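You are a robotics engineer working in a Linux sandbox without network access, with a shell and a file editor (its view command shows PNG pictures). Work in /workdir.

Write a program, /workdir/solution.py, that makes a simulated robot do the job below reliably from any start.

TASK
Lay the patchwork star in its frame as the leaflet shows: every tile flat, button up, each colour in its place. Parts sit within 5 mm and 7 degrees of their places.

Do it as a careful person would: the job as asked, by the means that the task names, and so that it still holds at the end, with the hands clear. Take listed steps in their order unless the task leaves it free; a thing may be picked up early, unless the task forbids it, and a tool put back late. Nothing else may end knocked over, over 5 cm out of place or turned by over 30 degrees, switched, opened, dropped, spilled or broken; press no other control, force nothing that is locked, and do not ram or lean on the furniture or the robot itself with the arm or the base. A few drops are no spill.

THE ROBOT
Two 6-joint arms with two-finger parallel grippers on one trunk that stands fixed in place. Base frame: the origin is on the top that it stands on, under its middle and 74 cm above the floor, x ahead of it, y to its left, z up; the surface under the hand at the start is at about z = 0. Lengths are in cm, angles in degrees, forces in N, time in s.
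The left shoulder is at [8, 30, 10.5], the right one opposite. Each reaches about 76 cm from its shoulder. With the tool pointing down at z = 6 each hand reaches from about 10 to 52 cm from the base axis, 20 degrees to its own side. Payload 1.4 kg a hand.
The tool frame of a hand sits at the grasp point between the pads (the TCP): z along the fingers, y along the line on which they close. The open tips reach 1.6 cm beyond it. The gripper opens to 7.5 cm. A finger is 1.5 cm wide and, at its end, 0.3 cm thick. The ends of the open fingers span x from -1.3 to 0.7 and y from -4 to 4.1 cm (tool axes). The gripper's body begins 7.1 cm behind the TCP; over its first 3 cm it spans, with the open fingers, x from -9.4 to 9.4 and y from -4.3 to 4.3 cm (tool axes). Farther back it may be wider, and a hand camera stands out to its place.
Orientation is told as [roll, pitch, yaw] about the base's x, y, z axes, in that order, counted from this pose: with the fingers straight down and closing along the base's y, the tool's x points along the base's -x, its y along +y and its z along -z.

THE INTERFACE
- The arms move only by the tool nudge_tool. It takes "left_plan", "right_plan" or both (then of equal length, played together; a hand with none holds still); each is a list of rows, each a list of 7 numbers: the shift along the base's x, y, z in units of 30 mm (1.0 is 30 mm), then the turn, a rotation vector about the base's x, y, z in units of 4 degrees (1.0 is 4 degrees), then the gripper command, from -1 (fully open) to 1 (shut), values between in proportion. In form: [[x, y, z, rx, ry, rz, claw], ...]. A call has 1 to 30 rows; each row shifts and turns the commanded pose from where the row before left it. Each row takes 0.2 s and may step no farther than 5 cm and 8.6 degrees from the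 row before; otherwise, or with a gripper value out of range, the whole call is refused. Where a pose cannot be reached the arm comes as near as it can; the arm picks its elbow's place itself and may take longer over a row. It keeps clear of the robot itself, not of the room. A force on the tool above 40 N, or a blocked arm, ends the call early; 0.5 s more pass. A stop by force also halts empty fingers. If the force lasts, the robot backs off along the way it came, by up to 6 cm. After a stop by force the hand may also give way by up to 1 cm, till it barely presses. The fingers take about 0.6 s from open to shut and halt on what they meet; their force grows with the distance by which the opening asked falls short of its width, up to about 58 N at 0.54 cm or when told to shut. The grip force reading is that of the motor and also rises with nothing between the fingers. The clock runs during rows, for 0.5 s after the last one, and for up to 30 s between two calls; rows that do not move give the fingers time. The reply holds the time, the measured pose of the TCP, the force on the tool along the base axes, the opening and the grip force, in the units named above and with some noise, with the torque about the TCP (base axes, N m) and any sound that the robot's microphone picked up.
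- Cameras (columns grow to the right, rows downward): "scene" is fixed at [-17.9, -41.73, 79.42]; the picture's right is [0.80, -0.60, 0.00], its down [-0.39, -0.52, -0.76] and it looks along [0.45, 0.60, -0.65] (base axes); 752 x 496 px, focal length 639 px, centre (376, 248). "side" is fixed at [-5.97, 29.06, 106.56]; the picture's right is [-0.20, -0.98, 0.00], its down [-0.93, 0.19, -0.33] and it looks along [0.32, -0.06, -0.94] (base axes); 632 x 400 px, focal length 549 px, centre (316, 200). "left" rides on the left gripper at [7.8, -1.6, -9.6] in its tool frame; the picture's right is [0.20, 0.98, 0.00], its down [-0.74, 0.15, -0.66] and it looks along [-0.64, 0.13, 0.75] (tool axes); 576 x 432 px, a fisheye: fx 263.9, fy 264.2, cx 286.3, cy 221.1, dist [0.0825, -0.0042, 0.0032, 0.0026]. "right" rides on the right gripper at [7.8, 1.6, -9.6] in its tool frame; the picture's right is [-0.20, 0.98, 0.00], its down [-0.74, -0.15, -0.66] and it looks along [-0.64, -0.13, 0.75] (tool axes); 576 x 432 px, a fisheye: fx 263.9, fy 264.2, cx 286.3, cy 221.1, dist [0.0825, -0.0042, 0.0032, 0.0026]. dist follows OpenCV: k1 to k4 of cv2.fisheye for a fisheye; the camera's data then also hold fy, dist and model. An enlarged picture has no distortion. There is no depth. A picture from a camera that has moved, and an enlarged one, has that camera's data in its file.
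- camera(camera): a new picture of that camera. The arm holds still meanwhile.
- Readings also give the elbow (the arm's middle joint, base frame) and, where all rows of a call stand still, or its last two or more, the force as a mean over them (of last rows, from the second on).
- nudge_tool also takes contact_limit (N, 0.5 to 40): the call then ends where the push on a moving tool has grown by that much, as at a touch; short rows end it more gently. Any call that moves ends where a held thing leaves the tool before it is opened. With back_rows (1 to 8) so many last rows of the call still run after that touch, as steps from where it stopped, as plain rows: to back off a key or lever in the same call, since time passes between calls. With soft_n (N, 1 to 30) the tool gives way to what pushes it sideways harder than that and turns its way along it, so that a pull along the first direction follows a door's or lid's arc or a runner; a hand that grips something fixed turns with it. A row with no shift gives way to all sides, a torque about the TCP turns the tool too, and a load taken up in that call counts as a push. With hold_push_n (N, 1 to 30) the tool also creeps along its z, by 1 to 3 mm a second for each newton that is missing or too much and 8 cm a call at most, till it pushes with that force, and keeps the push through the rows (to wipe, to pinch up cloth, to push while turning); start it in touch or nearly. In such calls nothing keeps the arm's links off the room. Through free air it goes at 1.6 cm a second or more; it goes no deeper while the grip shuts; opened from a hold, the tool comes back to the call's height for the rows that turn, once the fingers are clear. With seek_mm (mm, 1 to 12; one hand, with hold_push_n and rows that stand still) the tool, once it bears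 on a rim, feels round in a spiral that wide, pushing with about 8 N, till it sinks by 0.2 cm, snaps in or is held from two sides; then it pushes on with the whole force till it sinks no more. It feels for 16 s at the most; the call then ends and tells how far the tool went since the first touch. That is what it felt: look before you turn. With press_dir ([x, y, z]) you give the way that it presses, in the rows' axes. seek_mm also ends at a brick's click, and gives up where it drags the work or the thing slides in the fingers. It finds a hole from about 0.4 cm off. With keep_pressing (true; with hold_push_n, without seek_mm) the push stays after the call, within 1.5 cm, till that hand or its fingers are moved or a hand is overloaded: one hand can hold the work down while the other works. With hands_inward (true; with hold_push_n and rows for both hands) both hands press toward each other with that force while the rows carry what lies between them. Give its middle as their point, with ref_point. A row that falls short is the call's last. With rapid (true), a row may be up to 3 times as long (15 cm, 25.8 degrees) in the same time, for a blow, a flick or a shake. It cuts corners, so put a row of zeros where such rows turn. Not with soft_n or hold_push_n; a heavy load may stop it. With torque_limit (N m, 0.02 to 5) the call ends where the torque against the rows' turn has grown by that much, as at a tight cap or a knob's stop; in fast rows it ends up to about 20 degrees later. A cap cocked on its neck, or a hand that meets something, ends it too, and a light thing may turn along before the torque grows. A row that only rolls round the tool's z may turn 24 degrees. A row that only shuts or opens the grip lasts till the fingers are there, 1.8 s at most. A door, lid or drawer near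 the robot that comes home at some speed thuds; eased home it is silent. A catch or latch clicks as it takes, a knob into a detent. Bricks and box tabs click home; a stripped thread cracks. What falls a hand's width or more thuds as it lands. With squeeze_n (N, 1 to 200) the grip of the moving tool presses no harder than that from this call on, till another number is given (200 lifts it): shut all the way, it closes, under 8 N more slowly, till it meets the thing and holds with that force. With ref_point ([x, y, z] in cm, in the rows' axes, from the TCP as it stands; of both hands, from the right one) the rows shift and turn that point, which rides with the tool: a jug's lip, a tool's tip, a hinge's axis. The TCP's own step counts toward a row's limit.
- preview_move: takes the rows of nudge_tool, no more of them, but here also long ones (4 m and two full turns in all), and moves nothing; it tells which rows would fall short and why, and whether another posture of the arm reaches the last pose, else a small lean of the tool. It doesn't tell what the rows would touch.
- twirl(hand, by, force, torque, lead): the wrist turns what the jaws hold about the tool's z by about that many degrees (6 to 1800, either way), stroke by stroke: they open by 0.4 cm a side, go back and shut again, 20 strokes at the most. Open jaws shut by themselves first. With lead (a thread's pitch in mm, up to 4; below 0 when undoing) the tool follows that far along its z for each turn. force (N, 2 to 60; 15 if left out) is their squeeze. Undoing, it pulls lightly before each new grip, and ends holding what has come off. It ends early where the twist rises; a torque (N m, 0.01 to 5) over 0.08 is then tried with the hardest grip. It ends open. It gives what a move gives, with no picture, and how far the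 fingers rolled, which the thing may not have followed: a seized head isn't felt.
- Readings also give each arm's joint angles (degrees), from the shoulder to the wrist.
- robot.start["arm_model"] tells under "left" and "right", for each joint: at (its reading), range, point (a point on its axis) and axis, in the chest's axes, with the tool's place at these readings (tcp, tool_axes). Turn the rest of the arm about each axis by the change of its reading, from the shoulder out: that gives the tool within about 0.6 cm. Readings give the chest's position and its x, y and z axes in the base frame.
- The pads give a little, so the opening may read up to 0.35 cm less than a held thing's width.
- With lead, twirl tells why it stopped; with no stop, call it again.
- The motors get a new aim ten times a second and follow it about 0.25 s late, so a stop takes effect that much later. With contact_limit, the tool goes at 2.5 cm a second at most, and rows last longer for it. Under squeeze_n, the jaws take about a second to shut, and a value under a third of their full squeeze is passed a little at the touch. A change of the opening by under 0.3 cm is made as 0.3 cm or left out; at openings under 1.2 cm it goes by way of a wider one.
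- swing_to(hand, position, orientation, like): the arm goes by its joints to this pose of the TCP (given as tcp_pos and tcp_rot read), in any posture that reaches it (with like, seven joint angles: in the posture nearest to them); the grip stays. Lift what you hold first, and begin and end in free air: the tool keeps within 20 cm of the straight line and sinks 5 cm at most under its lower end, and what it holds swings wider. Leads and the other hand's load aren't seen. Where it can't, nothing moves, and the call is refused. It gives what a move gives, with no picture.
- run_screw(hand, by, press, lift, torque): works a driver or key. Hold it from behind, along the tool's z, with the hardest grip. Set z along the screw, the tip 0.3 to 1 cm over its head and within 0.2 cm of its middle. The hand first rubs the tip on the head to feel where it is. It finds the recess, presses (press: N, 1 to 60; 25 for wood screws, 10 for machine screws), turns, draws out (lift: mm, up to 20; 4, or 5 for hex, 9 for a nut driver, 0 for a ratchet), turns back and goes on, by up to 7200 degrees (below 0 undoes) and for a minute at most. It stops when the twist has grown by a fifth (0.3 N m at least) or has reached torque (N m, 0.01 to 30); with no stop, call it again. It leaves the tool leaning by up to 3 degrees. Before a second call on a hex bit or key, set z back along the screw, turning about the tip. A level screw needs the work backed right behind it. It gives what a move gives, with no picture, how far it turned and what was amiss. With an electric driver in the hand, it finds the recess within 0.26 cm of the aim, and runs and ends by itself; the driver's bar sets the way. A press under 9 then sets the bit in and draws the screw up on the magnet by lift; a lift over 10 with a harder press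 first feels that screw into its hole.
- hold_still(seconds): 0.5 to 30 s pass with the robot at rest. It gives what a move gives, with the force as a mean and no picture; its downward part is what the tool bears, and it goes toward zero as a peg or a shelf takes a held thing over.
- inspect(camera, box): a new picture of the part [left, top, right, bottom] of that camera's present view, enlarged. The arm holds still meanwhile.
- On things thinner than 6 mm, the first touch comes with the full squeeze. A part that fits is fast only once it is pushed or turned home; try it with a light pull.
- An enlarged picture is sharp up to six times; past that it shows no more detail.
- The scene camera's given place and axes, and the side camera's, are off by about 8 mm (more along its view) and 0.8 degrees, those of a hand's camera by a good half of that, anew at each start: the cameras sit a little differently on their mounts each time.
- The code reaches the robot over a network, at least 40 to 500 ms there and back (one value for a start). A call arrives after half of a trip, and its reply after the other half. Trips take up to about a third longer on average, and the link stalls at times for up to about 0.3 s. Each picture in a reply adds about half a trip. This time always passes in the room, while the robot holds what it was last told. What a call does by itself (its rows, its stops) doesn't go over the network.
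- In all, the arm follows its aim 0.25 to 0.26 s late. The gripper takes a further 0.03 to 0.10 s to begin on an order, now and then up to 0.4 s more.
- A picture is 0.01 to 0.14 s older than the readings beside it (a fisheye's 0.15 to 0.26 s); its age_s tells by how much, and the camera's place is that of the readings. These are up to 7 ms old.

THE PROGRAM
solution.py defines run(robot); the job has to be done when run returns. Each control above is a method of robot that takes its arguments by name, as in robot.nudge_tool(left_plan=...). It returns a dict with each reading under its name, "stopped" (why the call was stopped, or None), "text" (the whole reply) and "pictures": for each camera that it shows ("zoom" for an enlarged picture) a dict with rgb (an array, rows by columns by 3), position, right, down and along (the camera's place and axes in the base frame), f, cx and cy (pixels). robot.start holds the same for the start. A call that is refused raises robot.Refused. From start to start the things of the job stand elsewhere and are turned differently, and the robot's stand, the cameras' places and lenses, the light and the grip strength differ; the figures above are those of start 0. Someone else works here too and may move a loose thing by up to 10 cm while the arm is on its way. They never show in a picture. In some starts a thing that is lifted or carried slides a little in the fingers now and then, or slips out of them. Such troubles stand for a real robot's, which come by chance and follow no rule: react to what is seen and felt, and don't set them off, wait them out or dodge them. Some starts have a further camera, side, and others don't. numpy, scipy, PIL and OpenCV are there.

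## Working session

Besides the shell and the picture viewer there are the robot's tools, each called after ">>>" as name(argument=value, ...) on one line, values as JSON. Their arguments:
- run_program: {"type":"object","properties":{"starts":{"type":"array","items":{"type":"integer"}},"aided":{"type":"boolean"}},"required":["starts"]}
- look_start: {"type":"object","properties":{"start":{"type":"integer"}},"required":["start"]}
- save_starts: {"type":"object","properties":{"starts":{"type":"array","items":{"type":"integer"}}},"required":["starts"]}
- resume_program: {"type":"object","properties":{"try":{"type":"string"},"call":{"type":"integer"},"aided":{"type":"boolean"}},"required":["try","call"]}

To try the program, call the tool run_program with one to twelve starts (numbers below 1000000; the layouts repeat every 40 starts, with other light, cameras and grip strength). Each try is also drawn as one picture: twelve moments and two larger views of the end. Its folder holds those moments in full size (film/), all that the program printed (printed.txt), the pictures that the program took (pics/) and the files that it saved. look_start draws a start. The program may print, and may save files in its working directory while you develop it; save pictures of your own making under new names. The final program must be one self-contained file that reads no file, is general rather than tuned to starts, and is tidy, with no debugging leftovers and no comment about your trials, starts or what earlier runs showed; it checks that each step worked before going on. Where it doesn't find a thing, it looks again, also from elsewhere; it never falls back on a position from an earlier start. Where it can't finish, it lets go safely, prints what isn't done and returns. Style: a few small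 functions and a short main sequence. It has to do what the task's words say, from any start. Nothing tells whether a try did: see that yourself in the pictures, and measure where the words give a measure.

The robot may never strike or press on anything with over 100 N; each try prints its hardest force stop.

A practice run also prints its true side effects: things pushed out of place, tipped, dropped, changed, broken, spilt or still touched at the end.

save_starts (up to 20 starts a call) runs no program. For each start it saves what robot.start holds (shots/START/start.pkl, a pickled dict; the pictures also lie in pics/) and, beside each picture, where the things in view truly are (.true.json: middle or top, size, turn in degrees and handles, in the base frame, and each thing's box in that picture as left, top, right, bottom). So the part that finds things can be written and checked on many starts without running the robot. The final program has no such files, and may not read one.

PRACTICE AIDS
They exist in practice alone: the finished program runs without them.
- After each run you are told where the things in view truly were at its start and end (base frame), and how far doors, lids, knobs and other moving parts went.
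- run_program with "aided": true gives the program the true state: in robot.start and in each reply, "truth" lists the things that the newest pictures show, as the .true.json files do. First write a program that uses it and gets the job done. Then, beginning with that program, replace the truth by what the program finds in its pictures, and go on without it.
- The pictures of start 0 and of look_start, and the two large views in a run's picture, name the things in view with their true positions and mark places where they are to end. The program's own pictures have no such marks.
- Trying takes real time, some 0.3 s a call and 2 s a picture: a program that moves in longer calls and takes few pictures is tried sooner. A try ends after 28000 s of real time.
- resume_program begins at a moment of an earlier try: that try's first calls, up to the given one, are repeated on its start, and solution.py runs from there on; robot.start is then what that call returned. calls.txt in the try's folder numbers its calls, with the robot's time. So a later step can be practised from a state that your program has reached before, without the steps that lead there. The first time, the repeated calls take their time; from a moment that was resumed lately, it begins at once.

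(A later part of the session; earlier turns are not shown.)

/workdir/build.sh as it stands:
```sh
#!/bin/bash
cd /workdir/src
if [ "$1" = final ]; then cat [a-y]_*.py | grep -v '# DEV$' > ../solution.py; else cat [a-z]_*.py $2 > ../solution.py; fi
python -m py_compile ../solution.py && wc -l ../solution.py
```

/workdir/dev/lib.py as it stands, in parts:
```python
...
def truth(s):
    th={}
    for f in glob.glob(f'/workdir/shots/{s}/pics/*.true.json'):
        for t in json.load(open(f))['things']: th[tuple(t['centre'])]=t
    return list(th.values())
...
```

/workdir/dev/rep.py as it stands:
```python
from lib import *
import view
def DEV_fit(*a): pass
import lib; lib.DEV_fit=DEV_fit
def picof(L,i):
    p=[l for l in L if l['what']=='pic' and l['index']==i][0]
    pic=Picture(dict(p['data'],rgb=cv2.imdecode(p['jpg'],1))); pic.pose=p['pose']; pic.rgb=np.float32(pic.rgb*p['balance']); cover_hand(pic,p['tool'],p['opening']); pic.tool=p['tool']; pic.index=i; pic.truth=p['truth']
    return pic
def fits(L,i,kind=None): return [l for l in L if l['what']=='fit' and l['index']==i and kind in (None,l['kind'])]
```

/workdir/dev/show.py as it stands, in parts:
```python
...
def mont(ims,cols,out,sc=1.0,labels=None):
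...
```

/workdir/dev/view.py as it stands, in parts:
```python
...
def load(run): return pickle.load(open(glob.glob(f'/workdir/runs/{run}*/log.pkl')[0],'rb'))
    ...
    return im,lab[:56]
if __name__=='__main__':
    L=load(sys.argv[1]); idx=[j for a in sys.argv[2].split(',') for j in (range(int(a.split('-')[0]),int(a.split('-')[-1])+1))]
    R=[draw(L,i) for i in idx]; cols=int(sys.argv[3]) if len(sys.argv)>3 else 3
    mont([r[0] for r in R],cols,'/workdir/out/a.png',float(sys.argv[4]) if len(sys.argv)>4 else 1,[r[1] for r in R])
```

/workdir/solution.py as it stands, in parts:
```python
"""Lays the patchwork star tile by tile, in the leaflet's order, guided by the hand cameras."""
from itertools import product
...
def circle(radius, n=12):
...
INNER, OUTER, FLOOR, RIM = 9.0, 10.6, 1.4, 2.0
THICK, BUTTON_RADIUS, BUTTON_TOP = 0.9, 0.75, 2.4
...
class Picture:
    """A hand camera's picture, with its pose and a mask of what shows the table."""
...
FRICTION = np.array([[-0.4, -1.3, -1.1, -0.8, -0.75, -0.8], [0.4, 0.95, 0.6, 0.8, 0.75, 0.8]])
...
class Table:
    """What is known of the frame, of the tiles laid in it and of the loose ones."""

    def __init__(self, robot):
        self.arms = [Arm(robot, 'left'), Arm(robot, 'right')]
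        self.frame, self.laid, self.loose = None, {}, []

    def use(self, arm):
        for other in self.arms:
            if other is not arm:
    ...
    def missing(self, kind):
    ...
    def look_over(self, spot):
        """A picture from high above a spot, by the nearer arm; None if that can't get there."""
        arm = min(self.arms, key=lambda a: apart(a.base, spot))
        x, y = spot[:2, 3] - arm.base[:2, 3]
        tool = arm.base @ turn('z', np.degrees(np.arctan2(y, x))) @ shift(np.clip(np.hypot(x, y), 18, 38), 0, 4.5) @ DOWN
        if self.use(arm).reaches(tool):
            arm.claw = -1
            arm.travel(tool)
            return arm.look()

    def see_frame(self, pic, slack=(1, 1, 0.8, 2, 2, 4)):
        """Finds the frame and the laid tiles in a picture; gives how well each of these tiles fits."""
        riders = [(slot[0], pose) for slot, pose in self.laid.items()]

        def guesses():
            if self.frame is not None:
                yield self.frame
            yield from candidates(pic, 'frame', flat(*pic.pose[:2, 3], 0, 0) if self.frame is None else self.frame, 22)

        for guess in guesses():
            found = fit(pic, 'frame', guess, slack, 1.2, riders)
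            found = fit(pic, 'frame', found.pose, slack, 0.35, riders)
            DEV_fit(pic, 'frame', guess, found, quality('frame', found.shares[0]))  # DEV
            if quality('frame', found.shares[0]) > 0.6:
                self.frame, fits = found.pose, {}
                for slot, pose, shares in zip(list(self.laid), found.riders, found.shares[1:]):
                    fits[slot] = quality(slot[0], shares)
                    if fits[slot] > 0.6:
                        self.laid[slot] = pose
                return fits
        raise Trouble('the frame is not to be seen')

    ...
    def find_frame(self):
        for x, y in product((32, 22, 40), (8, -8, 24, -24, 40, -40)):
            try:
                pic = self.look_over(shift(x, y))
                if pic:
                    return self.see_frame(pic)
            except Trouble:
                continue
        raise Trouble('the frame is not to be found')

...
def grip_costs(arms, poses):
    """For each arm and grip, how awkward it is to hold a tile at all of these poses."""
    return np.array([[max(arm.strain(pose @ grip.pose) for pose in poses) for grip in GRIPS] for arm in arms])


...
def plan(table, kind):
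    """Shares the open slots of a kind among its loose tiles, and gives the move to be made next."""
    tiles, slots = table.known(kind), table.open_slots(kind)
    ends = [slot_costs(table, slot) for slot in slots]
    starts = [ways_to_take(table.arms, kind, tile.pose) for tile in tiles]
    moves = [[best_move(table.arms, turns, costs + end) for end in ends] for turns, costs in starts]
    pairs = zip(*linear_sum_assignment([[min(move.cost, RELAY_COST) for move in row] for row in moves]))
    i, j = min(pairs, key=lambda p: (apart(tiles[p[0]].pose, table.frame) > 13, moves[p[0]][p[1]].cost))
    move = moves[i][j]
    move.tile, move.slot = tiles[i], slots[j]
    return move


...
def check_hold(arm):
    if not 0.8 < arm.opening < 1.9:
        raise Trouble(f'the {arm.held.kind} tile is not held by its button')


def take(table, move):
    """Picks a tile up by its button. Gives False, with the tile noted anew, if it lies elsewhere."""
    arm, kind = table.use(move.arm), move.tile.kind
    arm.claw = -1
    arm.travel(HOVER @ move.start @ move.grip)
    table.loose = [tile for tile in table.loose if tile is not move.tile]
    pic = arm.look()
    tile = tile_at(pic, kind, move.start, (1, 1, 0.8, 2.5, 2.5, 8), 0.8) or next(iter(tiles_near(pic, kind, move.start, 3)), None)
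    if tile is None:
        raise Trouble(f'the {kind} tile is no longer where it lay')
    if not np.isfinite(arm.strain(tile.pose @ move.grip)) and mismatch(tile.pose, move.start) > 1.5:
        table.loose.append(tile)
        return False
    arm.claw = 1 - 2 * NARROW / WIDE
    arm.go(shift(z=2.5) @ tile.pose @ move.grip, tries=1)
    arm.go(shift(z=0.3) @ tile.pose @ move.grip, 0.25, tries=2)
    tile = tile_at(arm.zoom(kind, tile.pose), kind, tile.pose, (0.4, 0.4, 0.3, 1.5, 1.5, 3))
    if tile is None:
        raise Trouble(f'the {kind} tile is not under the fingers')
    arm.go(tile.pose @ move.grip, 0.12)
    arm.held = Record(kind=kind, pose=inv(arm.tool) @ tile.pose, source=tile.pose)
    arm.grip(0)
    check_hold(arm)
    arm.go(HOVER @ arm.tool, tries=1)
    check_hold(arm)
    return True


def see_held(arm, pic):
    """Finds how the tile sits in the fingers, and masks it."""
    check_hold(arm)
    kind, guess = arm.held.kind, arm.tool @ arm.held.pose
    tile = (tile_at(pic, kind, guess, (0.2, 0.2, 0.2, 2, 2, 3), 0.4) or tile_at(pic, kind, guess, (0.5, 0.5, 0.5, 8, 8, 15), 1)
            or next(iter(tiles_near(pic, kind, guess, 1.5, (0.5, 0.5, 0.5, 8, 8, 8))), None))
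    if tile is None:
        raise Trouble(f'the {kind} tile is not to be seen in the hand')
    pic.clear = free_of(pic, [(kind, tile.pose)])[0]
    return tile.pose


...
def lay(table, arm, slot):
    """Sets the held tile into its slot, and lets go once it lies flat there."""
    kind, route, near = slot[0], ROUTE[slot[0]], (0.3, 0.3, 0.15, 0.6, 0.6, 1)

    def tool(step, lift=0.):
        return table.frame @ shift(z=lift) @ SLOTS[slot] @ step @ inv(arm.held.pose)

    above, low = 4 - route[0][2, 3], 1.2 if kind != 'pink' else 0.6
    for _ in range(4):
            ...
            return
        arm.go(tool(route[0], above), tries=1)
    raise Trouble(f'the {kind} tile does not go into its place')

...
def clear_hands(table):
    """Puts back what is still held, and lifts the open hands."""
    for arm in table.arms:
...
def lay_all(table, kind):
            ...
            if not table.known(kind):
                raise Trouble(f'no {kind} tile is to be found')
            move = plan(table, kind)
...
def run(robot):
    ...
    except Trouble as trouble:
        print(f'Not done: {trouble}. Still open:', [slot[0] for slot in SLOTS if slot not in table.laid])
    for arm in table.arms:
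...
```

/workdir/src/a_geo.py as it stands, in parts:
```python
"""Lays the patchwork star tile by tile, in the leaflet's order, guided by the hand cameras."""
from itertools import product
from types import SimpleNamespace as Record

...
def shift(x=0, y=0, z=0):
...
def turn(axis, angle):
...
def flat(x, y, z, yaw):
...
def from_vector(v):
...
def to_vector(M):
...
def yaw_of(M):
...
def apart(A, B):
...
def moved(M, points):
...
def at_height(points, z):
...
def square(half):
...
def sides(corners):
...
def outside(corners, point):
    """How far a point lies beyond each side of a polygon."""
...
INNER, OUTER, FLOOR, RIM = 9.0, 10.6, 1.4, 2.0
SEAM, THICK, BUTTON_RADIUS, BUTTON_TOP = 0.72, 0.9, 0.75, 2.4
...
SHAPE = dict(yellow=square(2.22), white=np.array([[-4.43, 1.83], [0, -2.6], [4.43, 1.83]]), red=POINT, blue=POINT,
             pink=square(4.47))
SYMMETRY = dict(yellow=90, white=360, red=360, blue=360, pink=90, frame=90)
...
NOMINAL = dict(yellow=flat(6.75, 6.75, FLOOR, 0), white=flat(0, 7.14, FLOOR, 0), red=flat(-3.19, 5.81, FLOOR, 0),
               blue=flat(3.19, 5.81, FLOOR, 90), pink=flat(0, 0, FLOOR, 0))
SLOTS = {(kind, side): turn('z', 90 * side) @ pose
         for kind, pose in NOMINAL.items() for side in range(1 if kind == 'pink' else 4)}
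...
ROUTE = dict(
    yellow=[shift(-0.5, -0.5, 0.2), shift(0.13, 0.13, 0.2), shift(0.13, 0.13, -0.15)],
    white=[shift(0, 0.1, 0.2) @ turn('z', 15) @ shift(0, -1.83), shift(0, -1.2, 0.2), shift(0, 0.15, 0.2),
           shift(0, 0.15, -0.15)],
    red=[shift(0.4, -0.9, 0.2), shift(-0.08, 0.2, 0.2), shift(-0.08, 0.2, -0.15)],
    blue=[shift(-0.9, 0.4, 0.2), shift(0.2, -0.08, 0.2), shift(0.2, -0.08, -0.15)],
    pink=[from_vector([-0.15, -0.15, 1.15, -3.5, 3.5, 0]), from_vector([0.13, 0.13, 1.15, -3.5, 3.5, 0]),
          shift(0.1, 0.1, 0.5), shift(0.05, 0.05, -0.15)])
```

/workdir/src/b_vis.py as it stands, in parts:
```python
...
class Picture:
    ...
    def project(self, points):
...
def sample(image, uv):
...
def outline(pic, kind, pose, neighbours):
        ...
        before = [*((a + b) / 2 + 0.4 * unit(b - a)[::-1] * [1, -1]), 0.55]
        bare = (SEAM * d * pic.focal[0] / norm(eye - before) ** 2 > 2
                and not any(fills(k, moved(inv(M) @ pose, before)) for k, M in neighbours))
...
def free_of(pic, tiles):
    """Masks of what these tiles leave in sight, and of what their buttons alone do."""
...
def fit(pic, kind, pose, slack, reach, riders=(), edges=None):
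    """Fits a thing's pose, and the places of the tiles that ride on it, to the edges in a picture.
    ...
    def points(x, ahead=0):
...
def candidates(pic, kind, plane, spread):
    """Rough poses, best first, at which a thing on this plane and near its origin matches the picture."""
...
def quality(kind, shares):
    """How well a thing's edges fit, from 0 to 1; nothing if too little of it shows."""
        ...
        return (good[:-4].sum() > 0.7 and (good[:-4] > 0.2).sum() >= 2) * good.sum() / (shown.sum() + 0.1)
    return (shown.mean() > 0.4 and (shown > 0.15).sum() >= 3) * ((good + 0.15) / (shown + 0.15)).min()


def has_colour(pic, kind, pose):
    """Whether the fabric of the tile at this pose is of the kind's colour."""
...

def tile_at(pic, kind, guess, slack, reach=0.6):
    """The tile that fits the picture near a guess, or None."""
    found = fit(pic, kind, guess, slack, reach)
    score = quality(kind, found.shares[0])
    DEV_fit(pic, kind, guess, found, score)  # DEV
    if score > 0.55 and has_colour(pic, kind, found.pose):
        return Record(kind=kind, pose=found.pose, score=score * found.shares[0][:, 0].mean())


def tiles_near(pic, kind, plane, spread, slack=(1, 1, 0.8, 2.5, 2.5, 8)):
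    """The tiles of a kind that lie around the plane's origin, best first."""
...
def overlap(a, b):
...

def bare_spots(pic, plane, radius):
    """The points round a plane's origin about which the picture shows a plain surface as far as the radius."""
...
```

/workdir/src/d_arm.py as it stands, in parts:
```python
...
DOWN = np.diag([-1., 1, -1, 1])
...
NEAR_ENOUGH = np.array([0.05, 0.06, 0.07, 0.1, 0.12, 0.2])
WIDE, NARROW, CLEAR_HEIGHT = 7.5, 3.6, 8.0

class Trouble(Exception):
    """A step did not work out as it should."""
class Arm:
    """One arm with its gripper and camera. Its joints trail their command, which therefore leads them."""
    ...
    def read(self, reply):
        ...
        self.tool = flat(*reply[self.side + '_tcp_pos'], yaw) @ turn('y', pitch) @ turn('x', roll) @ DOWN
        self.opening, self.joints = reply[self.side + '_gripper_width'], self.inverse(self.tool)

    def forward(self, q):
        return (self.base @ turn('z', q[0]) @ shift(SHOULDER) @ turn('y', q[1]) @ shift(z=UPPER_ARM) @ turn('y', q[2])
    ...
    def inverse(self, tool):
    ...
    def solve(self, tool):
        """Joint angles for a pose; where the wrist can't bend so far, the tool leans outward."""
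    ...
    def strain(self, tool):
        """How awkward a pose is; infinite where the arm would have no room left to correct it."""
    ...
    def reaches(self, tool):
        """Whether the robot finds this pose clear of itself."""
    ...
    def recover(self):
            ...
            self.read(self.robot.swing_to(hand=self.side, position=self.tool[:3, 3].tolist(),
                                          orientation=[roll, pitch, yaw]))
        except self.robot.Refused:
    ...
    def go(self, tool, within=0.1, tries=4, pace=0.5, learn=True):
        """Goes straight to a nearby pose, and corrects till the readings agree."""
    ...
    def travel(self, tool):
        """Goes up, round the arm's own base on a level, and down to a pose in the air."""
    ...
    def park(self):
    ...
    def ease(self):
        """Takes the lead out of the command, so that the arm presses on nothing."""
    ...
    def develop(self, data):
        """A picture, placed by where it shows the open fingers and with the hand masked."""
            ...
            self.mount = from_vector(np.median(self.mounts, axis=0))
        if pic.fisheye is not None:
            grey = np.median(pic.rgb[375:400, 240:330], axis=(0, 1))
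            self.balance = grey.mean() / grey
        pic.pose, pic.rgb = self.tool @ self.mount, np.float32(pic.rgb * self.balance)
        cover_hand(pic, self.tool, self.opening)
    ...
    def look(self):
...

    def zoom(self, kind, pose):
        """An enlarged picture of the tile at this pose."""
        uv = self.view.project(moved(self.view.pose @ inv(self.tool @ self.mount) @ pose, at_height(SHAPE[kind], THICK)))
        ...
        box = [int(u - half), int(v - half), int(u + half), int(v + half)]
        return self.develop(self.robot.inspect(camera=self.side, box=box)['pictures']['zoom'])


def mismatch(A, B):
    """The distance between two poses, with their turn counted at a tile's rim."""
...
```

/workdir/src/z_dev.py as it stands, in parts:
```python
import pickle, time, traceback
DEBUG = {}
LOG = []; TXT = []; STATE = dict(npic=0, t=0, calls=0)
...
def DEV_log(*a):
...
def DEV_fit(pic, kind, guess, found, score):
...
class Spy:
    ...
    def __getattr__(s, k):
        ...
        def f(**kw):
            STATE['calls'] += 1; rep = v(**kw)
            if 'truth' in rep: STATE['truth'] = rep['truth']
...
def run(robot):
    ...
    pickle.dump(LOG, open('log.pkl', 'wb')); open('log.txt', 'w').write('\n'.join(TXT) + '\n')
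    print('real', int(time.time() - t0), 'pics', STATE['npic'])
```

```bash
cd /workdir/src; python - <<'E'
s=open('b_vis.py').read()
s=s.replace("/ norm(eye - before) ** 2 > 2","/ norm(eye - before) ** 2 > 4")
s=s.replace('''    DEV_fit(pic, kind, guess, found, score)  # DEV
    if score > 0.55 and has_colour(pic, kind, found.pose):
        return Record(kind=kind, pose=found.pose, score=score * found.shares[0][:, 0].mean())
''','''    DEV_fit(pic, kind, guess, found, score)  # DEV
    if score > 0.55 and (pic.fisheye is None or has_colour(pic, kind, found.pose)):
        return Record(kind=kind, pose=found.pose, score=score * found.shares[0][:, 0].mean())
''')
s=s.replace("def tile_at(pic, kind, guess, slack, reach=0.6):","def tile_at(pic, kind, guess, slack=(1, 1, 0.8, 2.5, 2.5, 8), reach=0.6):")
s=s.replace('''    found = fit(pic, kind, guess, slack, reach)
    score''','''    found = fit(pic, kind, guess, slack, reach)
    if pic.fisheye is None:
        found = fit(pic, kind, found.pose, slack, 0.2)
    score''')
s=s.replace('''    return (shown.mean() > 0.4 and (shown > 0.15).sum() >= 3) * ((good + 0.15) / (shown + 0.15)).min()
''','''    return (shown.mean() > 0.4 and (good > 0.15).sum() >= 3) * ((good + 0.35 * (1.3 - shown)) / (shown + 0.35 * (1.3 - shown))).min()
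''')
open('b_vis.py','w').write(s)

s=open('d_arm.py').read()
s=s.replace("WIDE, NARROW, CLEAR_HEIGHT = 7.5, 3.6, 8.0","WIDE, NARROW, CLEAR_HEIGHT = 7.5, 3.3, 8.0")
s=s.replace('''        if pic.fisheye is not None:
            grey = np.median(pic.rgb[375:400, 240:330], axis=(0, 1))
            self.balance = grey.mean() / grey
''','''            grey = np.median(pic.rgb[375:400, 240:330], axis=(0, 1))
            self.balance = grey.mean() / grey
''')
s=s.replace('''        self.opening, self.joints = reply[self.side + '_gripper_width'], self.inverse(self.tool)
''','''        self.opening, self.joints = reply[self.side + '_gripper_width'], self.inverse(self.tool)
        self.posture = reply[self.side + '_joint angles']
''')
s=s.replace('''orientation=[roll, pitch, yaw]))''','''orientation=[roll, pitch, yaw], like=self.posture))''')
s=s.replace('''    def zoom(self, kind, pose):
        """An enlarged picture of the tile at this pose."""''','''    def zoom(self, kind, pose, neighbours=()):
        """An enlarged picture of the tile at this pose."""''')
s=s.replace('''        return self.develop(self.robot.inspect(camera=self.side, box=box)['pictures']['zoom'])
''','''        pic = self.develop(self.robot.inspect(camera=self.side, box=box)['pictures']['zoom'])
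        pic.neighbours = neighbours
        return pic
''')
open('d_arm.py','w').write(s)

s=open('a_geo.py').read()
a=s.index("    pink=[from_vector")
s=s[:a]+'''    pink=[from_vector([-0.15, -0.15, 1.15, -3.5, 3.5, 0]), from_vector([0.2, 0.2, 1.15, -3.5, 3.5, 0]),
          shift(0.17, 0.17, 0.5), shift(0.1, 0.1, -0.15)])
'''
open('a_geo.py','w').write(s)
E
cat > e_task.py <<'E'

# ---------------------------------------------------------------- the table

FARTHEST = 51.5


class Table:
    """What is known of the frame, of the tiles laid in it and of the loose ones."""

    def __init__(self, robot):
        self.arms = [Arm(robot, 'left'), Arm(robot, 'right')]
        self.frame, self.laid, self.loose = None, {}, []
        self.spots = np.array([(x, y, 0.) for x, y in product(range(-8, 52, 4), range(-76, 80, 4))
                               if 10 < min(apart(arm.base, shift(x, y)) for arm in self.arms) < 56 and np.hypot(x, y) > 8])
        self.unseen = np.ones(len(self.spots))

    def use(self, arm):
        for other in self.arms:
            if other is not arm:
                other.park()
        return arm

    def nearest_arm(self, pose):
        return min(self.arms, key=lambda arm: apart(arm.base, pose))

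    def open_slots(self, kind):
        return [slot for slot in SLOTS if slot[0] == kind and slot not in self.laid]

    def known(self, kind):
        return [tile for tile in self.loose if tile.kind == kind]

    def quilt(self):
        """The frame and the laid tiles, each with its pose."""
        return [('frame', self.frame)] + [(slot[0], self.frame @ pose) for slot, pose in self.laid.items()]

    def look_over(self, spot, roll=0):
        """A picture from high above a spot, by the nearer arm; None if that can't get there."""
        arm = self.nearest_arm(spot)
        x, y = spot[:2, 3] - arm.base[:2, 3]
        tool = arm.base @ turn('z', np.degrees(np.arctan2(y, x))) @ flat(np.clip(np.hypot(x, y), 18, 38), 0, 4.5, roll) @ DOWN
        if self.use(arm).reaches(tool):
            arm.claw = -1
            arm.travel(tool)
            return arm.look()

    def see_frame(self, pic, slack=(1, 1, 0.8, 2, 2, 4)):
        """Finds the frame and the laid tiles in a picture; gives how much of each of these tiles shows, and fits."""
        riders = [(slot[0], pose) for slot, pose in self.laid.items()]

        def guesses():
            if self.frame is not None:
                yield self.frame
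            yield from candidates(pic, 'frame', flat(*pic.pose[:2, 3], 0, 0) if self.frame is None else self.frame, 22)

        for guess in guesses():
            found = fit(pic, 'frame', guess, slack, min(1.2, 2 * slack[0]), riders)
            found = fit(pic, 'frame', found.pose, slack, 0.3, riders)
            DEV_fit(pic, 'frame', guess, found, quality('frame', found.shares[0]))  # DEV
            if quality('frame', found.shares[0]) > 0.65:
                self.frame = found.pose
                for slot, pose, shares in zip(list(self.laid), found.riders, found.shares[1:]):
                    if quality(slot[0], shares) > 0.6:
                        self.laid[slot] = pose
                return {slot: shares.mean(0) for slot, shares in zip(self.laid, found.shares[1:])}
        raise Trouble('the frame is not to be seen')

    def find_frame(self):
        places = [] if self.frame is None else [self.frame] * 2
        places += [shift(x, y) for x, y in product((32, 22, 40), (8, -8, 24, -24, 40, -40))]
        for i, place in enumerate(places):
            pic = self.look_over(place, (0, 30)[i % 2 and place is self.frame])
            if pic:
                with suppress(Trouble):
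                    return self.see_frame(pic)
        raise Trouble('the frame is not to be found')

    def note_tiles(self, pic):
        """Brings the list of loose tiles up to date with a picture."""
        below = flat(*(pic.pose[:2, 3] + 10 * pic.pose[:2, 2]), 0.4, 0)
        self.unseen *= 1 - 0.95 * in_view(pic, self.spots)
        self.loose = [tile for tile in self.loose
                      if in_view(pic, tile.pose[None, :3, 3])[0] < 0.7 or tile_at(pic, tile.kind, tile.pose)]
        for kind in filter(self.open_slots, NOMINAL):
            for tile in tiles_near(pic, kind, below, 24):
                if (tile.pose[0, 3] < FARTHEST and all(t.score < tile.score for t in self.loose if overlap(tile, t))
                        and not any(apart(pose, tile.pose) < 1.5 for k, pose in self.quilt() if k == kind)):
                    self.loose = [t for t in self.loose if not overlap(tile, t)] + [tile]

    def search(self, kind, near):
        """Looks over the table, from near a place on outward, till no tile of this kind is missing."""
        around = norm(self.spots[:, None] - self.spots, axis=2) < 13
        for i in range(24):
            if len(self.known(kind)) >= len(self.open_slots(kind)):
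                return
            best = np.argmax(around @ (self.unseen * np.exp(-norm(self.spots - near[:3, 3], axis=1) / 15)))
            pic = self.look_over(shift(*self.spots[best]), 0 if i < 6 else (-30, 30)[i % 2])
            self.unseen[around[best]] *= 0.5
            if pic:
                self.note_tiles(pic)
            DEV_log('search', self.spots[best, :2], [len(self.known(k)) for k in NOMINAL])  # DEV
        if not self.known(kind):
            raise Trouble(f'no {kind} tile is to be found')

    def bare_spot(self, arms, radius):
        """A free place on the table that both of these arms reach with ease."""
        def unease(points):
            reach = np.array([norm(points - arm.base[:3, 3], axis=1) for arm in arms])
            barred = (abs(moved(inv(self.frame), points)[:, :2]).max(1) < OUTER + radius) | (reach.min(0) < 22)
            return reach.max(0) + 100 * (barred | (norm(points, axis=1) < 9 + radius) | (points[:, 0] < 8))

        spots = self.spots
        for _ in range(4):
            spot = shift(*spots[unease(spots).argmin()])
            pic = self.look_over(spot)
            bare = bare_spots(pic, spot, radius) if pic else []
            if len(bare) and unease(bare).min() < 48:
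                return shift(*bare[unease(bare).argmin()])
            spots = spots[norm(spots - spot[:3, 3], axis=1) > 14]


# ---------------------------------------------------------------- planning

LEANS, EASY = (0, 8, 16, 24), 4.5
GRIPS = [flat(0, 0, 1.8 + 0.012 * lean, yaw) @ turn('y', -lean) @ DOWN @ shift(0.3, 0, -0.95)
         for lean in LEANS for yaw in range(0, 360, 15)]
GRIP_COSTS = np.repeat(np.square(LEANS) / 100, 24)


def strains(arms, poses):
    """For each arm and grip, how awkward it is to hold a tile at all of these poses."""
    return np.array([[max(arm.strain(pose @ grip) for pose in poses) for grip in GRIPS] for arm in arms])


def slot_strains(table, slot):
    route = [table.frame @ SLOTS[slot] @ step for step in ROUTE[slot[0]]]
    return strains(table.arms, [shift(z=1) @ route[0], route[-1]])


def turns_of(kind, pose):
    """The poses in which a tile looks the same."""
    return [pose @ turn('z', angle) for angle in range(0, 360, SYMMETRY[kind])]


def pick_costs(arms, kind, pose):
    return np.array([strains(arms, [shift(z=0.3) @ M]) + GRIP_COSTS for M in turns_of(kind, pose)])


def choose(table, tile, costs, **goal):
    """The cheapest way of taking a tile that keeps the robot clear of itself."""
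    for index in np.argsort(costs, axis=None)[:30]:
        way, arm, grip = np.unravel_index(index, costs.shape)
        start = turns_of(tile.kind, tile.pose)[way]
        if np.isfinite(costs.flat[index]) and table.use(table.arms[arm]).reaches(shift(z=0.3) @ start @ GRIPS[grip]):
            DEV_log('plan', goal.get('slot', 'relay'), table.arms[arm].side, costs.flat[index], 'lean', LEANS[grip // 24], to_vector(start)[[0, 1, 2, 5]], table.arms[arm].inverse(start @ GRIPS[grip])[3:])  # DEV
            return Record(tile=tile, arm=table.arms[arm], start=start, grip=GRIPS[grip], **goal)
    table.loose = [other for other in table.loose if other is not tile]
    raise Trouble(f'a {tile.kind} tile is out of reach')


def plan(table, kind):
    """Shares the open slots of a kind among its loose tiles, and gives the move to be made next."""
    tiles, slots = table.known(kind), table.open_slots(kind)
    picks = [pick_costs(table.arms, kind, tile.pose) for tile in tiles]
    ends = [slot_strains(table, slot) for slot in slots]
    costs = np.array([[(pick + end).min() for end in ends] for pick in picks])
    pairs = zip(*linear_sum_assignment(np.minimum(costs, EASY + 1)))
    i, j = min(pairs, key=lambda pair: (apart(tiles[pair[0]].pose, table.frame) > 13, costs[pair]))
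    if costs[i, j] > EASY:
        arms = [table.nearest_arm(pose) for pose in (tiles[i].pose, table.frame @ SLOTS[slots[j]])]
        spot = table.bare_spot(arms, norm(SHAPE[kind], axis=1).max() + 1.2)
        if spot is not None:
            stops = [spot @ turn('z', yaw) for yaw in range(0, 360, 30)]
            first = [picks[i] + strains(table.arms, [stop]) for stop in stops]
            second = np.array([(strains(table.arms, [stop]) + GRIP_COSTS + ends[j]).min() for stop in stops])
            k = np.argmin(np.min(first, axis=(1, 2, 3)) + second)
            if second[k] < costs[i, j] - 1:
                return choose(table, tiles[i], first[k], slot=None, stop=stops[k])
    return choose(table, tiles[i], picks[i] + ends[j], slot=slots[j])


# ---------------------------------------------------------------- handling tiles

HOVER = shift(z=4.6)
ROUGH, FINE = (1, 1, 0.8, 2, 2, 4), (0.3, 0.3, 0.15, 0.6, 0.6, 1)


def holds_button(arm):
    return 0.8 < arm.opening < 1.9


def check_hold(arm):
    if not holds_button(arm):
        raise Trouble(f'the {arm.held.kind} tile is not held by its button')


def take(table, move):
    """Picks a tile up by its button."""
    arm, kind = move.arm, move.tile.kind
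    table.loose = [tile for tile in table.loose if tile is not move.tile]
    arm.claw = -1
    arm.travel(HOVER @ move.start @ move.grip)
    pic = arm.look()
    pic.neighbours = table.quilt()[1:]
    tile = tile_at(pic, kind, move.start, reach=0.8) or next(iter(tiles_near(pic, kind, move.start, 2)), None)
    if tile is None or mismatch(tile.pose, move.start) > 2.5:
        raise Trouble(f'the {kind} tile is no longer where it lay')
    arm.claw = 1 - 2 * NARROW / WIDE
    if mismatch(tile.pose @ move.grip, inv(HOVER) @ arm.tool) > 0.6:
        arm.go(shift(z=2.5) @ tile.pose @ move.grip, tries=1)
    arm.go(shift(z=0.4) @ tile.pose @ move.grip, 0.3, tries=2)
    tile = tile_at(arm.zoom(kind, tile.pose, pic.neighbours), kind, tile.pose, (0.4, 0.4, 0.3, 1.5, 1.5, 3))
    if tile is None:
        raise Trouble(f'the {kind} tile is not under the fingers')
    arm.go(tile.pose @ move.grip, 0.12, tries=3)
    arm.held = Record(kind=kind, pose=inv(arm.tool) @ tile.pose, source=tile.pose)
    arm.grip(0)
    check_hold(arm)
    arm.go(HOVER @ arm.tool, tries=1)
    check_hold(arm)


def see_held(table, arm):
    """Finds how the tile sits in the fingers."""
    check_hold(arm)
    kind, guess, slid = arm.held.kind, arm.tool @ arm.held.pose, (0.5, 0.5, 0.5, 8, 8, 15)
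    pic = arm.zoom(kind, guess, table.quilt()[1:])
    tile = (tile_at(pic, kind, guess, (0.2, 0.2, 0.2, 2, 2, 3), 0.4) or tile_at(pic, kind, guess, slid, 1)
            or next(iter(tiles_near(pic, kind, guess, 1.5, slid)), None))
    if tile is None:
        raise Trouble(f'the {kind} tile is not to be seen in the hand')
    DEV_log('held', to_vector(DOWN @ inv(arm.tool) @ tile.pose), tile.score)  # DEV
    arm.held.pose = inv(arm.tool) @ tile.pose


def sight(table, arm, slack):
    """Finds the frame beside the held tile; looks closer at the tile if it seems to have slid."""
    check_hold(arm)
    pic = arm.look()
    pic.neighbours = table.quilt()[1:]
    shown, good = fit(pic, arm.held.kind, arm.tool @ arm.held.pose, [0.005] * 6, 0.2).shares[0].sum(0)
    DEV_log('still', good / shown)  # DEV
    if good < 0.7 * shown:
        see_held(table, arm)
    pic.clear = free_of(pic, [(arm.held.kind, arm.tool @ arm.held.pose)])[0]
    table.see_frame(pic, slack)


def let_go(arm):
    arm.ease()
    arm.grip(2.8)
    arm.held = None
    arm.go(HOVER @ arm.tool, tries=1)


def lay(table, arm, slot):
    """Sets the held tile into its slot, and lets go once it lies flat there."""
    kind = slot[0]

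    def tool(step, lift=0.):
        return table.frame @ shift(z=lift) @ SLOTS[slot] @ step @ inv(arm.held.pose)

    for attempt in range(4):
        corner = turn('z', 90 * attempt * (kind == 'pink'))
        entry, *route = [corner @ step @ inv(corner) for step in ROUTE[kind]]
        above, low = 4 - entry[2, 3], 0.6 if kind == 'pink' else 1.2
        arm.travel(tool(entry, above))
        see_held(table, arm)
        sight(table, arm, ROUGH)
        if mismatch(arm.tool, arm.forward(arm.solve(tool(entry, above)))) > 2.5:
            continue
        arm.go(tool(entry, above - 1), 1.05, tries=2)
        arm.go(tool(entry, low), 0.2, tries=2)
        sight(table, arm, FINE)
        arm.go(tool(entry, low), 0.1, tries=3)
        arm.go(tool(entry), 0.12, tries=2, pace=0.3)
        for step in route:
            arm.go(tool(step), 0.08, tries=2 if step is not route[-1] else 1, pace=0.2, learn=False)
        see_held(table, arm)
        sight(table, arm, FINE)
        pose = inv(table.frame) @ arm.tool @ arm.held.pose
        DEV_log('seat', slot, to_vector(inv(SLOTS[slot]) @ pose))  # DEV
        if moved(pose, at_height(SHAPE[kind], 0))[:, 2].max() < FLOOR + 0.45 and apart(pose, SLOTS[slot]) < 0.35:
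            let_go(arm)
            table.laid[slot] = flat(*pose[:2, 3], FLOOR, yaw_of(pose))
            return
        arm.go(tool(entry, above), tries=1)
    raise Trouble(f'the {kind} tile does not go into its place')


def put_down(table, arm, pose):
    """Lowers the held tile at a free place till it rests, and lets go."""
    arm.travel(HOVER @ pose @ inv(arm.held.pose))
    check_hold(arm)
    for height in (2, *np.arange(1.2, -1.5, -0.4)):
        tool = shift(z=height) @ pose @ inv(arm.held.pose)
        arm.go(tool, tries=2 if height == 2 else 1, learn=height == 2)
        if height < 2 and arm.tool[2, 3] > tool[2, 3] + 0.3:
            break
    table.loose.append(Record(kind=arm.held.kind, pose=arm.tool @ arm.held.pose, score=0.5))
    let_go(arm)


def clear_hands(table):
    """Puts back what is still held, and lifts the open hands."""
    for arm in table.arms:
        if arm.held and holds_button(arm):
            put_down(table, arm, arm.held.source)
        elif arm.held or arm.tool[2, 3] < 6:
            let_go(arm)


def review(table, pic):
    fits = table.see_frame(pic)
    DEV_log('laid', *[f'{k[0]}{i}:{fits[k, i][1]:.1f}/{fits[k, i][0]:.1f}{to_vector(inv(SLOTS[k, i]) @ M)[[0, 1, 5]]}' for (k, i), M in list(table.laid.items())[-3:]])  # DEV


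def run(robot):
    table = Table(robot)
    near, mishaps = None, 0
    try:
        table.find_frame()
        while len(table.laid) < len(SLOTS):
            kind = next(filter(table.open_slots, NOMINAL))
            try:
                table.search(kind, table.frame if near is None else near)
                move = plan(table, kind)
                near = move.start
                take(table, move)
                if move.slot:
                    lay(table, move.arm, move.slot)
                    review(table, move.arm.look())
                else:
                    put_down(table, move.arm, move.stop)
                near = None
            except Trouble as trouble:
                DEV_log('TROUBLE', trouble)  # DEV
                mishaps += 1
                table.unseen[:] = 1
                clear_hands(table)
                if mishaps > 5:
                    raise
        table.find_frame()
    except Trouble as trouble:
        print(f'Not done: {trouble}. Still open:', [slot[0] for slot in SLOTS if slot not in table.laid])
    for arm in table.arms:
        arm.park()
E
python - <<'E'
s=open('/workdir/src/a_geo.py').read()
s=s.replace("from itertools import product\n","from contextlib import suppress\nfrom itertools import product\n")
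open('/workdir/src/a_geo.py','w').write(s)
s=open('/workdir/src/b_vis.py').read()
s=s.replace('''def bare_spots(''','''def in_view(pic, points):
    """How well the picture would show a tile at each of these points, from 0 to 1."""
    shown = sample(cv2.erode(pic.clear, np.ones((31, 31)), borderValue=0), pic.project(points)[None])[0]
    return shown * np.exp(-(norm(points[:, :2] - pic.pose[:2, 3], axis=1) / 26) ** 4)


def bare_spots(''')
open('/workdir/src/b_vis.py','w').write(s)
s=open('/workdir/src/z_dev.py').read()
s=s.replace("STATE['calls'] += 1; rep = v(**kw)","STATE['calls'] += 1; t0 = time.time(); rep = v(**kw); c = COST.setdefault(k, [0, 0]); c[0] += 1; c[1] += time.time() - t0")
s=s.replace("DEBUG = {}","DEBUG = {}; COST = {}")
s=s.replace("print('real', int(time.time() - t0), 'pics', STATE['npic'])","print('real', int(time.time() - t0), 'cpu', int(time.process_time()), 'sim', STATE['t'], {k: (v[0], int(v[1])) for k, v in COST.items()}, 'from', time.strftime('%H:%M:%S', time.gmtime(t0)))")
open('/workdir/src/z_dev.py','w').write(s)
E
cd /workdir; ./build.sh dev; cat dev/t6b.py; python - <<'E'
import pickle
d=pickle.load(open('/workdir/shots/0/start.pkl','rb')); print({k:v for k,v in d.items() if k not in('pictures','arm_model','text')})
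E
```

```text
973 ../solution.py
from lib import *
R=pickle.load(open('../out/t6.pkl','rb'))
def q(r):
    sh=r['sh']; return min((sh[:,1]+0.1)/(sh[:,0]+0.1))*(sh[:,0].mean()>0.6)*(sh[:,0].min()>0.15 or r['kind']=='frame')
ims=[];lab=[]
for k in SYMMETRY:
    T=[r for r in R if r['kind']==k and r['ds']<3.5]; F=[r for r in R if r['kind']==k and r['ds']>=3.5]
    print(k,len(T),np.histogram([q(r) for r in T],[0,.01,.3,.4,.5,.6,.7,.8,1.01])[0],len(F),np.histogram([q(r) for r in F],[0,.01,.3,.4,.5,.6,.7,.8,1.01])[0])
    G=[r for r in T if q(r)>.6]
    if G: print('   z',np.percentile([r['pose'][2,3] for r in G],[0,50,100]),'tilt',np.percentile([norm(r['pose'][:2,2])*57 for r in G],[50,100]),'rg,gb',np.percentile([-np.diff(np.log(r['col']+12)) for r in G],[0,100],axis=0).T.ravel())
    if k=='frame': continue
    for r in sorted(F,key=q)[-7:]+sorted([r for r in T if q(r)>0],key=q)[:7]: ims.append(r['im']); lab.append('%d%s%s %.2f'%(r['s'],k[0],'T' if r['ds']<3.5 else 'F',q(r)))
mont(ims,14,'../out/a.png',1.1,lab)
{'stopped': None, 'time_s': 0.0, 'left_tcp_pos': [39.88, 29.19, 11.57], 'left_tcp_rot': [-1.2, 0.0, 0.3], 'left_wrist_force': [-0.4, 0.0, -0.8], 'left_torque': [0.0, -0.04, 0.01], 'left_gripper_width': 7.5, 'left_grip_force': 0.1, 'left_joint angles': [0.7, 24.8, 0.0, 76.4, 78.8, 88.8, 1.0], 'left_elbow': [19.1, 29.81, 34.51], 'right_tcp_pos': [40.05, -29.34, 12.23], 'right_tcp_rot': [0.9, 0.2, -0.3], 'right_wrist_force': [0.1, -0.5, -0.3], 'right_torque': [0.01, -0.01, -0.01], 'right_gripper_width': 7.5, 'right_grip_force': 0.0, 'right_joint angles': [0.5, 25.5, 0.0, 73.9, 80.8, 89.1, 0.9], 'right_elbow': [19.38, -29.91, 34.29], 'chest position': [-0.02, 0.01, 10.53], 'chest axes': [[1.0, 0.0, 0.0], [0.0, 1.0, 0.0], [0.0, 0.0, 1.0]]}
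```

```bash
cd /workdir/dev; cat > mock.py <<'E'
"""Crude offline stand-in, for logic tests only."""
import sys,glob,pickle,json,time,os
os.makedirs('/workdir/runs/mock',exist_ok=True); os.chdir('/workdir/runs/mock')
exec(compile(open('/workdir/solution.py').read(),'solution.py','exec'))
COL=dict(yellow=(225,200,70),white=(235,233,228),red=(200,40,50),blue=(40,80,170),pink=(235,150,175)); WOOD=(165,120,65)
def layout(s):
    th={}
    for f in glob.glob(f'/workdir/shots/{s}/pics/*.true.json'):
        for t in json.load(open(f))['things']: th[tuple(t['centre'])]=t
    rng=np.random.default_rng(s); T=[]
    for t in th.values():
        k=t['name'].split()[0]
        if k=='patchwork': F=flat(*t['centre'][:2],0,t['yaw'])
        else: T.append([k,flat(*t['centre'][:2],t['foot_top_z'][0],rng.uniform(0,360))])
    small=np.array([M[:2,3] for k,M in T if k in('red','blue','yellow') and M[2,3]>.2]); lo=small.min(0)
    for k,n in (('yellow',4),('white',4),('red',4),('blue',4),('pink',1)):
        for p in [lo+(7.2*i,7.6*j) for i in (3,2,1,0) for j in (0,1,2)]+[(12,0),(12,-8),(12,8)]:
            if sum(t[0]==k for t in T)<n and all(norm(M[:2,3]-p)>5 for _,M in T): T.append([k,flat(*p,.5,rng.uniform(0,360))])
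    return F,T
class Mock:
    class Refused(Exception): pass
    def __init__(s,seed,events=()):
        s.F,s.T=layout(seed); d=pickle.load(open(f'/workdir/shots/{seed}/start.pkl','rb')); s.t=0; s.events=list(events); s.n=0
        s.cmd={};s.open={};s.held={};s.data={};s.mount={}
        for h in ('left','right'):
            r=d[h+'_tcp_rot']; s.cmd[h]=flat(*d[h+'_tcp_pos'],r[2])@turn('y',r[1])@turn('x',r[0])@DOWN; s.open[h]=7.5; s.held[h]=None
            s.data[h]=d['pictures'][h]; s.mount[h]=inv(s.cmd[h])@Picture(s.data[h]).pose
        s.k={h:Arm.__new__(Arm) for h in s.cmd}
        for h,a in s.k.items(): a.base=shift(6,30 if h=='left' else -30,10.5)
        s.q={h:s.k[h].inverse(s.cmd[h]) for h in s.cmd}
        s.start=s.reply(pictures={h:s.render(h) for h in s.cmd})
    def tool(s,h): return s.k[h].forward(s.q[h])
    def reply(s,**kw):
        r=dict(time_s=s.t,stopped=None,text='every row'); r.update(kw)
        for h in s.cmd:
            M=s.tool(h); r[h+'_tcp_pos']=list(M[:3,3]); r[h+'_tcp_rot']=list(Rotation.from_matrix((M@DOWN)[:3,:3]).as_euler('xyz',degrees=True))
            r[h+'_gripper_width']=s.open[h]; r[h+'_wrist_force']=[0,0,0]; r[h+'_joint angles']=[0]*7
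        return r
    def preview_move(s,**kw): return s.reply()
    def swing_to(s,hand,position,orientation,like=None):
        s.cmd[hand]=flat(*position,orientation[2])@turn('y',orientation[1])@turn('x',orientation[0])@DOWN; return s.reply()
    def nudge_tool(s,**kw):
        h='left' if 'left_plan' in kw else 'right'; rows=kw[h+'_plan']; s.t+=.8; assert 0<len(rows)<=30
        for r in rows:
            r=np.array(r); assert norm(r[:3])*3<=5 and norm(r[3:6])*4<=8.6 and abs(r[6])<=1; s.t+=.2
            M=s.cmd[h].copy(); M[:3,3]+=r[:3]*3; M[:3,:3]=from_vector(np.r_[0,0,0,r[3:6]*4])[:3,:3]@M[:3,:3]; s.cmd[h]=M
            c=s.k[h].inverse(M); q=np.clip(s.q[h],c-FRICTION[1],c-FRICTION[0]); want=(1-r[6])*3.75
            if s.held[h]:
                t,H=s.held[h]; P=s.k[h].forward(q)@H; floor=1.4 if abs((inv(s.F)@P)[:2,3]).max()<9 else 0.
                if P[2,3]<floor: q=s.k[h].inverse(shift(z=floor-P[2,3])@s.k[h].forward(q))
            s.q[h]=q
            if s.held[h]:
                t[1]=s.tool(h)@H
                if want>1.3: t[1]=flat(*t[1][:2,3],floor,yaw_of(t[1])); s.held[h]=None; s.open[h]=want
                elif s.events and s.events[0][0]=='slip' and s.n>=s.events[0][1] and t[1][2,3]>5:
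                    s.events.pop(0); t[1]=flat(*t[1][:2,3],floor,yaw_of(t[1])); s.held[h]=None; s.open[h]=0; print('slip',t[0],t[1][:2,3]); return s.reply(stopped='lost')
            else:
                s.open[h]=want
                for t in s.T:
                    if want<1.2 and norm((s.tool(h)@shift(-.3,0,.95))[:3,3]-(t[1]@shift(z=1.8))[:3,3])<.8: s.held[h]=(t,inv(s.tool(h))@t[1]); s.open[h]=1.2; s.n+=1
        if s.events and s.events[0][0]=='move' and s.n>=s.events[0][1] and not any(s.held.values()):
            e=s.events.pop(0); e[2](s)
        return s.reply()
    def camera(s,camera): s.t+=.3; return s.reply(pictures={camera:s.render(camera)})
    def inspect(s,camera,box): s.t+=.3; return s.reply(pictures=dict(zoom=s.render(camera,box)))
    def render(s,h,box=None):
        P=s.tool(h)@s.mount[h]; d=dict(s.data[h],position=P[:3,3],right=P[:3,0],down=P[:3,1],along=P[:3,2])
        if box:
            k=576/(box[2]-box[0]); d.update(rgb=np.zeros((576,576,3),np.uint8),f=d['f']*k,fy=d['f']*k,cx=(d['cx']-box[0])*k,cy=(d['cy']-box[1])*k,model=None)
        pic=Picture(d); im=np.zeros(d['rgb'].shape,np.uint8); im[:]=(105,165,130)
        def poly(M,pts,c):
            pts=moved(M,np.vstack([np.linspace(a,b,8) for a,b in sides(np.array(pts))]))
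            if moved(inv(P),pts)[:,2].max()>1: cv2.fillPoly(im,[np.int32(np.clip(pic.project(pts),-5000,5000)*16)],c,cv2.LINE_AA,4)
        def body(M,pts,z0,z1,side,top):
            e=(inv(M)@P)[:3,3]
            for (a,b),o in zip(sides(pts),outside(pts,e)):
                if o>0: poly(M,[[*a,z0],[*b,z0],[*b,z1],[*a,z1]],side)
            poly(M,at_height(pts,z1),top)
        body(s.F,square(OUTER),0,RIM,(80,70,50),(170,115,85)); keep=im.copy(); poly(s.F,at_height(square(INNER),FLOOR),(100,100,104)); m=np.zeros(im.shape[:2],np.uint8)
        cv2.fillPoly(m,[np.int32(np.clip(pic.project(moved(s.F,np.vstack([np.linspace(a,b,12) for a,b in sides(at_height(square(INNER),RIM))]))),-5000,5000)*16)],1,8,4); im[m==0]=keep[m==0]
        T=sorted(s.T,key=lambda t:(round(t[1][2,3]/.6),-apart(t[1],P)))
        for z0,z1 in ((0,SEAM),(SEAM,THICK)):
            for k,M in T:
                if M[2,3]<1.9: body(M,SHAPE[k]*(1-.01),z0,z1,WOOD if z0==0 else [.8*c for c in COL[k]],COL[k])
        for k,M in T:
            if M[2,3]>=1.9: body(M,SHAPE[k]*.99,0,SEAM,WOOD,WOOD); body(M,SHAPE[k]*.99,SEAM,THICK,[.8*c for c in COL[k]],COL[k])
            body(M,circle(.7),THICK,BUTTON_TOP,[.7*c for c in COL[k]],[.8*c for c in COL[k]])
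        rim=np.array([[-3.24,.1,-1.49],[-2.03,.03,-.07],[-.54,0,1.55],[.41,0,1.56],[.62,.2,1.63],[.58,.74,-1.16],[.59,1.52,-3.04],[-3,1.5,-4]])+[0,s.open[h]/2,0]
        for g in (1,-1): poly(s.tool(h),rim*[1,g,1],(45,45,45))
        if not box: im[350:]=50
        d['rgb']=np.uint8(np.clip(cv2.GaussianBlur(im,(0,0),.7)+np.random.normal(0,1.5,im.shape),0,255)); return d
    def verdict(s):
        out=[]
        for slot,M in SLOTS.items():
            E=[inv(s.F@M)@t[1] for t in s.T if t[0]==slot[0]]; E=min(E,key=lambda E:norm(E[:2,3])); y=SYMMETRY[slot[0]]
            out.append((norm(E[:2,3]),abs((yaw_of(E)+y/2)%y-y/2)))
        return np.max(out,0)
if __name__=='__main__':
    m=Mock(int(sys.argv[1]),eval(sys.argv[2]) if len(sys.argv)>2 else ()); run(m); print('verdict',m.verdict())
E
python - <<'E'
from rep import *
L=view.load('008')
for i in range(2,74):
    F=fits(L,i,'frame')
    if not F: continue
    pic=picof(L,i)
    for f in fits(L,i,'yellow')[:1]:
        if i>15 and i!=30: pic.clear=free_of(pic,[('yellow',f['pose'])])[0]
    riders=[('yellow',M) for M in F[0]['riders']]; t0=time.time()
    r=fit(pic,'frame',F[0]['guess'],(1,1,.8,2,2,4),1.2,riders); r=fit(pic,'frame',r.pose,(1,1,.8,2,2,4),.3,riders)
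    print(i,to_vector(r.pose),'%.2f'%quality('frame',r.shares[0]),[to_vector(M)[[0,1,5]] for M in r.riders],'%.2f s'%(time.time()-t0))
ims=[]
for i in (4,5,8,9,10,12):
    pic=picof(L,i); B=bare_spots(pic,flat(*(pic.pose[:2,3]+8*pic.pose[:2,2]),0,0),4.5); im=np.uint8(np.clip(pic.rgb,0,255))
    for q in pic.project(B) if len(B) else []: cv2.circle(im,tuple(np.int32(q)),1,(255,0,255),-1)
    t0=time.time(); found=[t for k in NOMINAL for t in tiles_near(pic,k,flat(*(pic.pose[:2,3]+10*pic.pose[:2,2]),.4,0),24)]; print(i,time.time()-t0)
    for t in found: cv2.putText(im,t.kind[0]+'%.1f'%t.score,tuple(np.int32(pic.project(t.pose[:3,3]))),0,.5,(0,0,0),2)
    ims.append(im)
mont(ims,3,'/workdir/out/a.png')
E
cd /workdir; time python dev/mock.py 0; grep -v -E 'held|still|seat|laid' runs/mock/log.txt
```

```text
2 [25.47 -0.86 -0.41  1.57 -0.05  3.87] 0.94 [] 0.04 s
3 [25.16 -1.11 -0.21 -0.05 -0.81  0.51] 0.91 [] 0.05 s
18 [24.77 -0.82 -0.01  0.84 -0.69  0.63] 0.91 [] 0.05 s
19 [24.65 -0.72 -0.03  1.05 -0.86  0.66] 0.87 [] 0.06 s
21 [24.51 -0.63 -0.17  1.32 -0.67  0.63] 0.86 [] 0.05 s
24 [24.76 -0.85  0.04  0.89 -0.7   0.51] 0.92 [] 0.06 s
26 [24.73 -0.86  0.02  0.93 -0.69  0.4 ] 0.88 [] 0.05 s
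28 [24.54 -0.63 -0.12  1.2  -0.8   0.63] 0.87 [] 0.06 s
30 [24.7  -0.76  0.09  1.11 -0.61  0.7 ] 0.89 [array([-6.51,  6.71, 89.48])] 0.07 s
34 [24.8  -0.89  0.04  0.68 -0.41  0.71] 0.85 [array([-6.51,  6.76, 88.56])] 0.06 s
36 [24.79 -0.77 -0.02  0.92 -1.16  0.68] 0.86 [array([-6.51,  6.71, 89.47])] 0.06 s
38 [24.67 -0.77 -0.09  0.84 -1.02  0.73] 0.89 [array([-6.51,  6.71, 89.47])] 0.06 s
58 [24.84 -0.9   0.09  0.71 -0.5   0.5 ] 0.89 [array([-6.54,  6.64, 89.35])] 0.06 s
68 [24.84 -0.83  0.13  0.87 -0.57  0.64] 0.87 [array([-6.54,  6.56, 89.68])] 0.06 s
70 [24.75 -0.92  0.02  0.69 -1.14  0.73] 0.84 [array([-6.51,  6.71, 89.47])] 0.06 s
72 [24.74 -0.77 -0.05  0.93 -1.16  0.65] 0.86 [array([-6.51,  6.71, 89.47])] 0.06 s
4 1.279855489730835
5 1.4081785678863525
8 1.3313777446746826
9 1.3651611804962158
10 1.393723726272583
12 1.3056731224060059
[71 p25 t107] TROUBLE the frame is not to be seen
[96 p30 t151] TROUBLE the frame is not to be seen
[119 p35 t193] TROUBLE the frame is not to be seen
[143 p40 t236] TROUBLE the frame is not to be seen
[167 p45 t278] TROUBLE the frame is not to be seen
[191 p50 t321] TROUBLE the frame is not to be seen
Not done: the frame is not to be seen. Still open: ['yellow', 'yellow', 'white', 'white', 'white', 'white', 'red', 'red', 'red', 'red', 'blue', 'blue', 'blue', 'blue', 'pink']
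real 11 cpu 11 sim 352.2999999999939 {'nudge_tool': (144, 0), 'preview_move': (11, 0), 'camera': (31, 1), 'inspect': (18, 1)} from 01:18:57
verdict [ 30.24 175.88]
[7 p3 t12] search [28. 24.] [1, 1, 1, 1, 0]
[10 p4 t16] search [36.  4.] [4, 1, 3, 3, 0]
[11 p4 t16] plan ('yellow', 0) left 0.01 lean 0 [ 38.71   3.77   1.25 -49.15] [-3.53  0.43 -9.32]
[34 p12 t48] plan ('yellow', 3) left 0.20 lean 0 [  24.82  -10.88    1.34 -167.97] [  2.07  -0.4  -39.54]
[58 p20 t84] plan ('yellow', 1) left 0.23 lean 0 [31.73 -3.58  1.27 83.02] [ -2.55   0.18 -13.1 ]
[71 p25 t107] TROUBLE the frame is not to be seen
[84 p25 t132] plan ('yellow', 1) left 0.23 lean 0 [31.91 -4.03  0.01 82.71] [ -3.14  -0.2  -13.39]
[96 p30 t151] TROUBLE the frame is not to be seen
[107 p30 t173] plan ('yellow', 1) left 0.23 lean 0 [31.91 -4.02 -0.   82.68] [ -2.8   -0.07 -13.38]
[119 p35 t193] TROUBLE the frame is not to be seen
[131 p35 t216] plan ('yellow', 1) left 0.23 lean 0 [31.89 -4.03  0.   82.68] [ -3.53  -0.05 -13.34]
[143 p40 t236] TROUBLE the frame is not to be seen
[155 p40 t259] plan ('yellow', 1) left 0.23 lean 0 [31.91 -4.01 -0.   82.59] [ -3.45   0.02 -13.44]
[167 p45 t278] TROUBLE the frame is not to be seen
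[179 p45 t302] plan ('yellow', 1) left 0.23 lean 0 [31.88 -4.   -0.   82.56] [ -3.14  -0.19 -13.51]
[191 p50 t321] TROUBLE the frame is not to be seen
real	0m11.644s
user	0m11.670s
sys	0m0.200s
```

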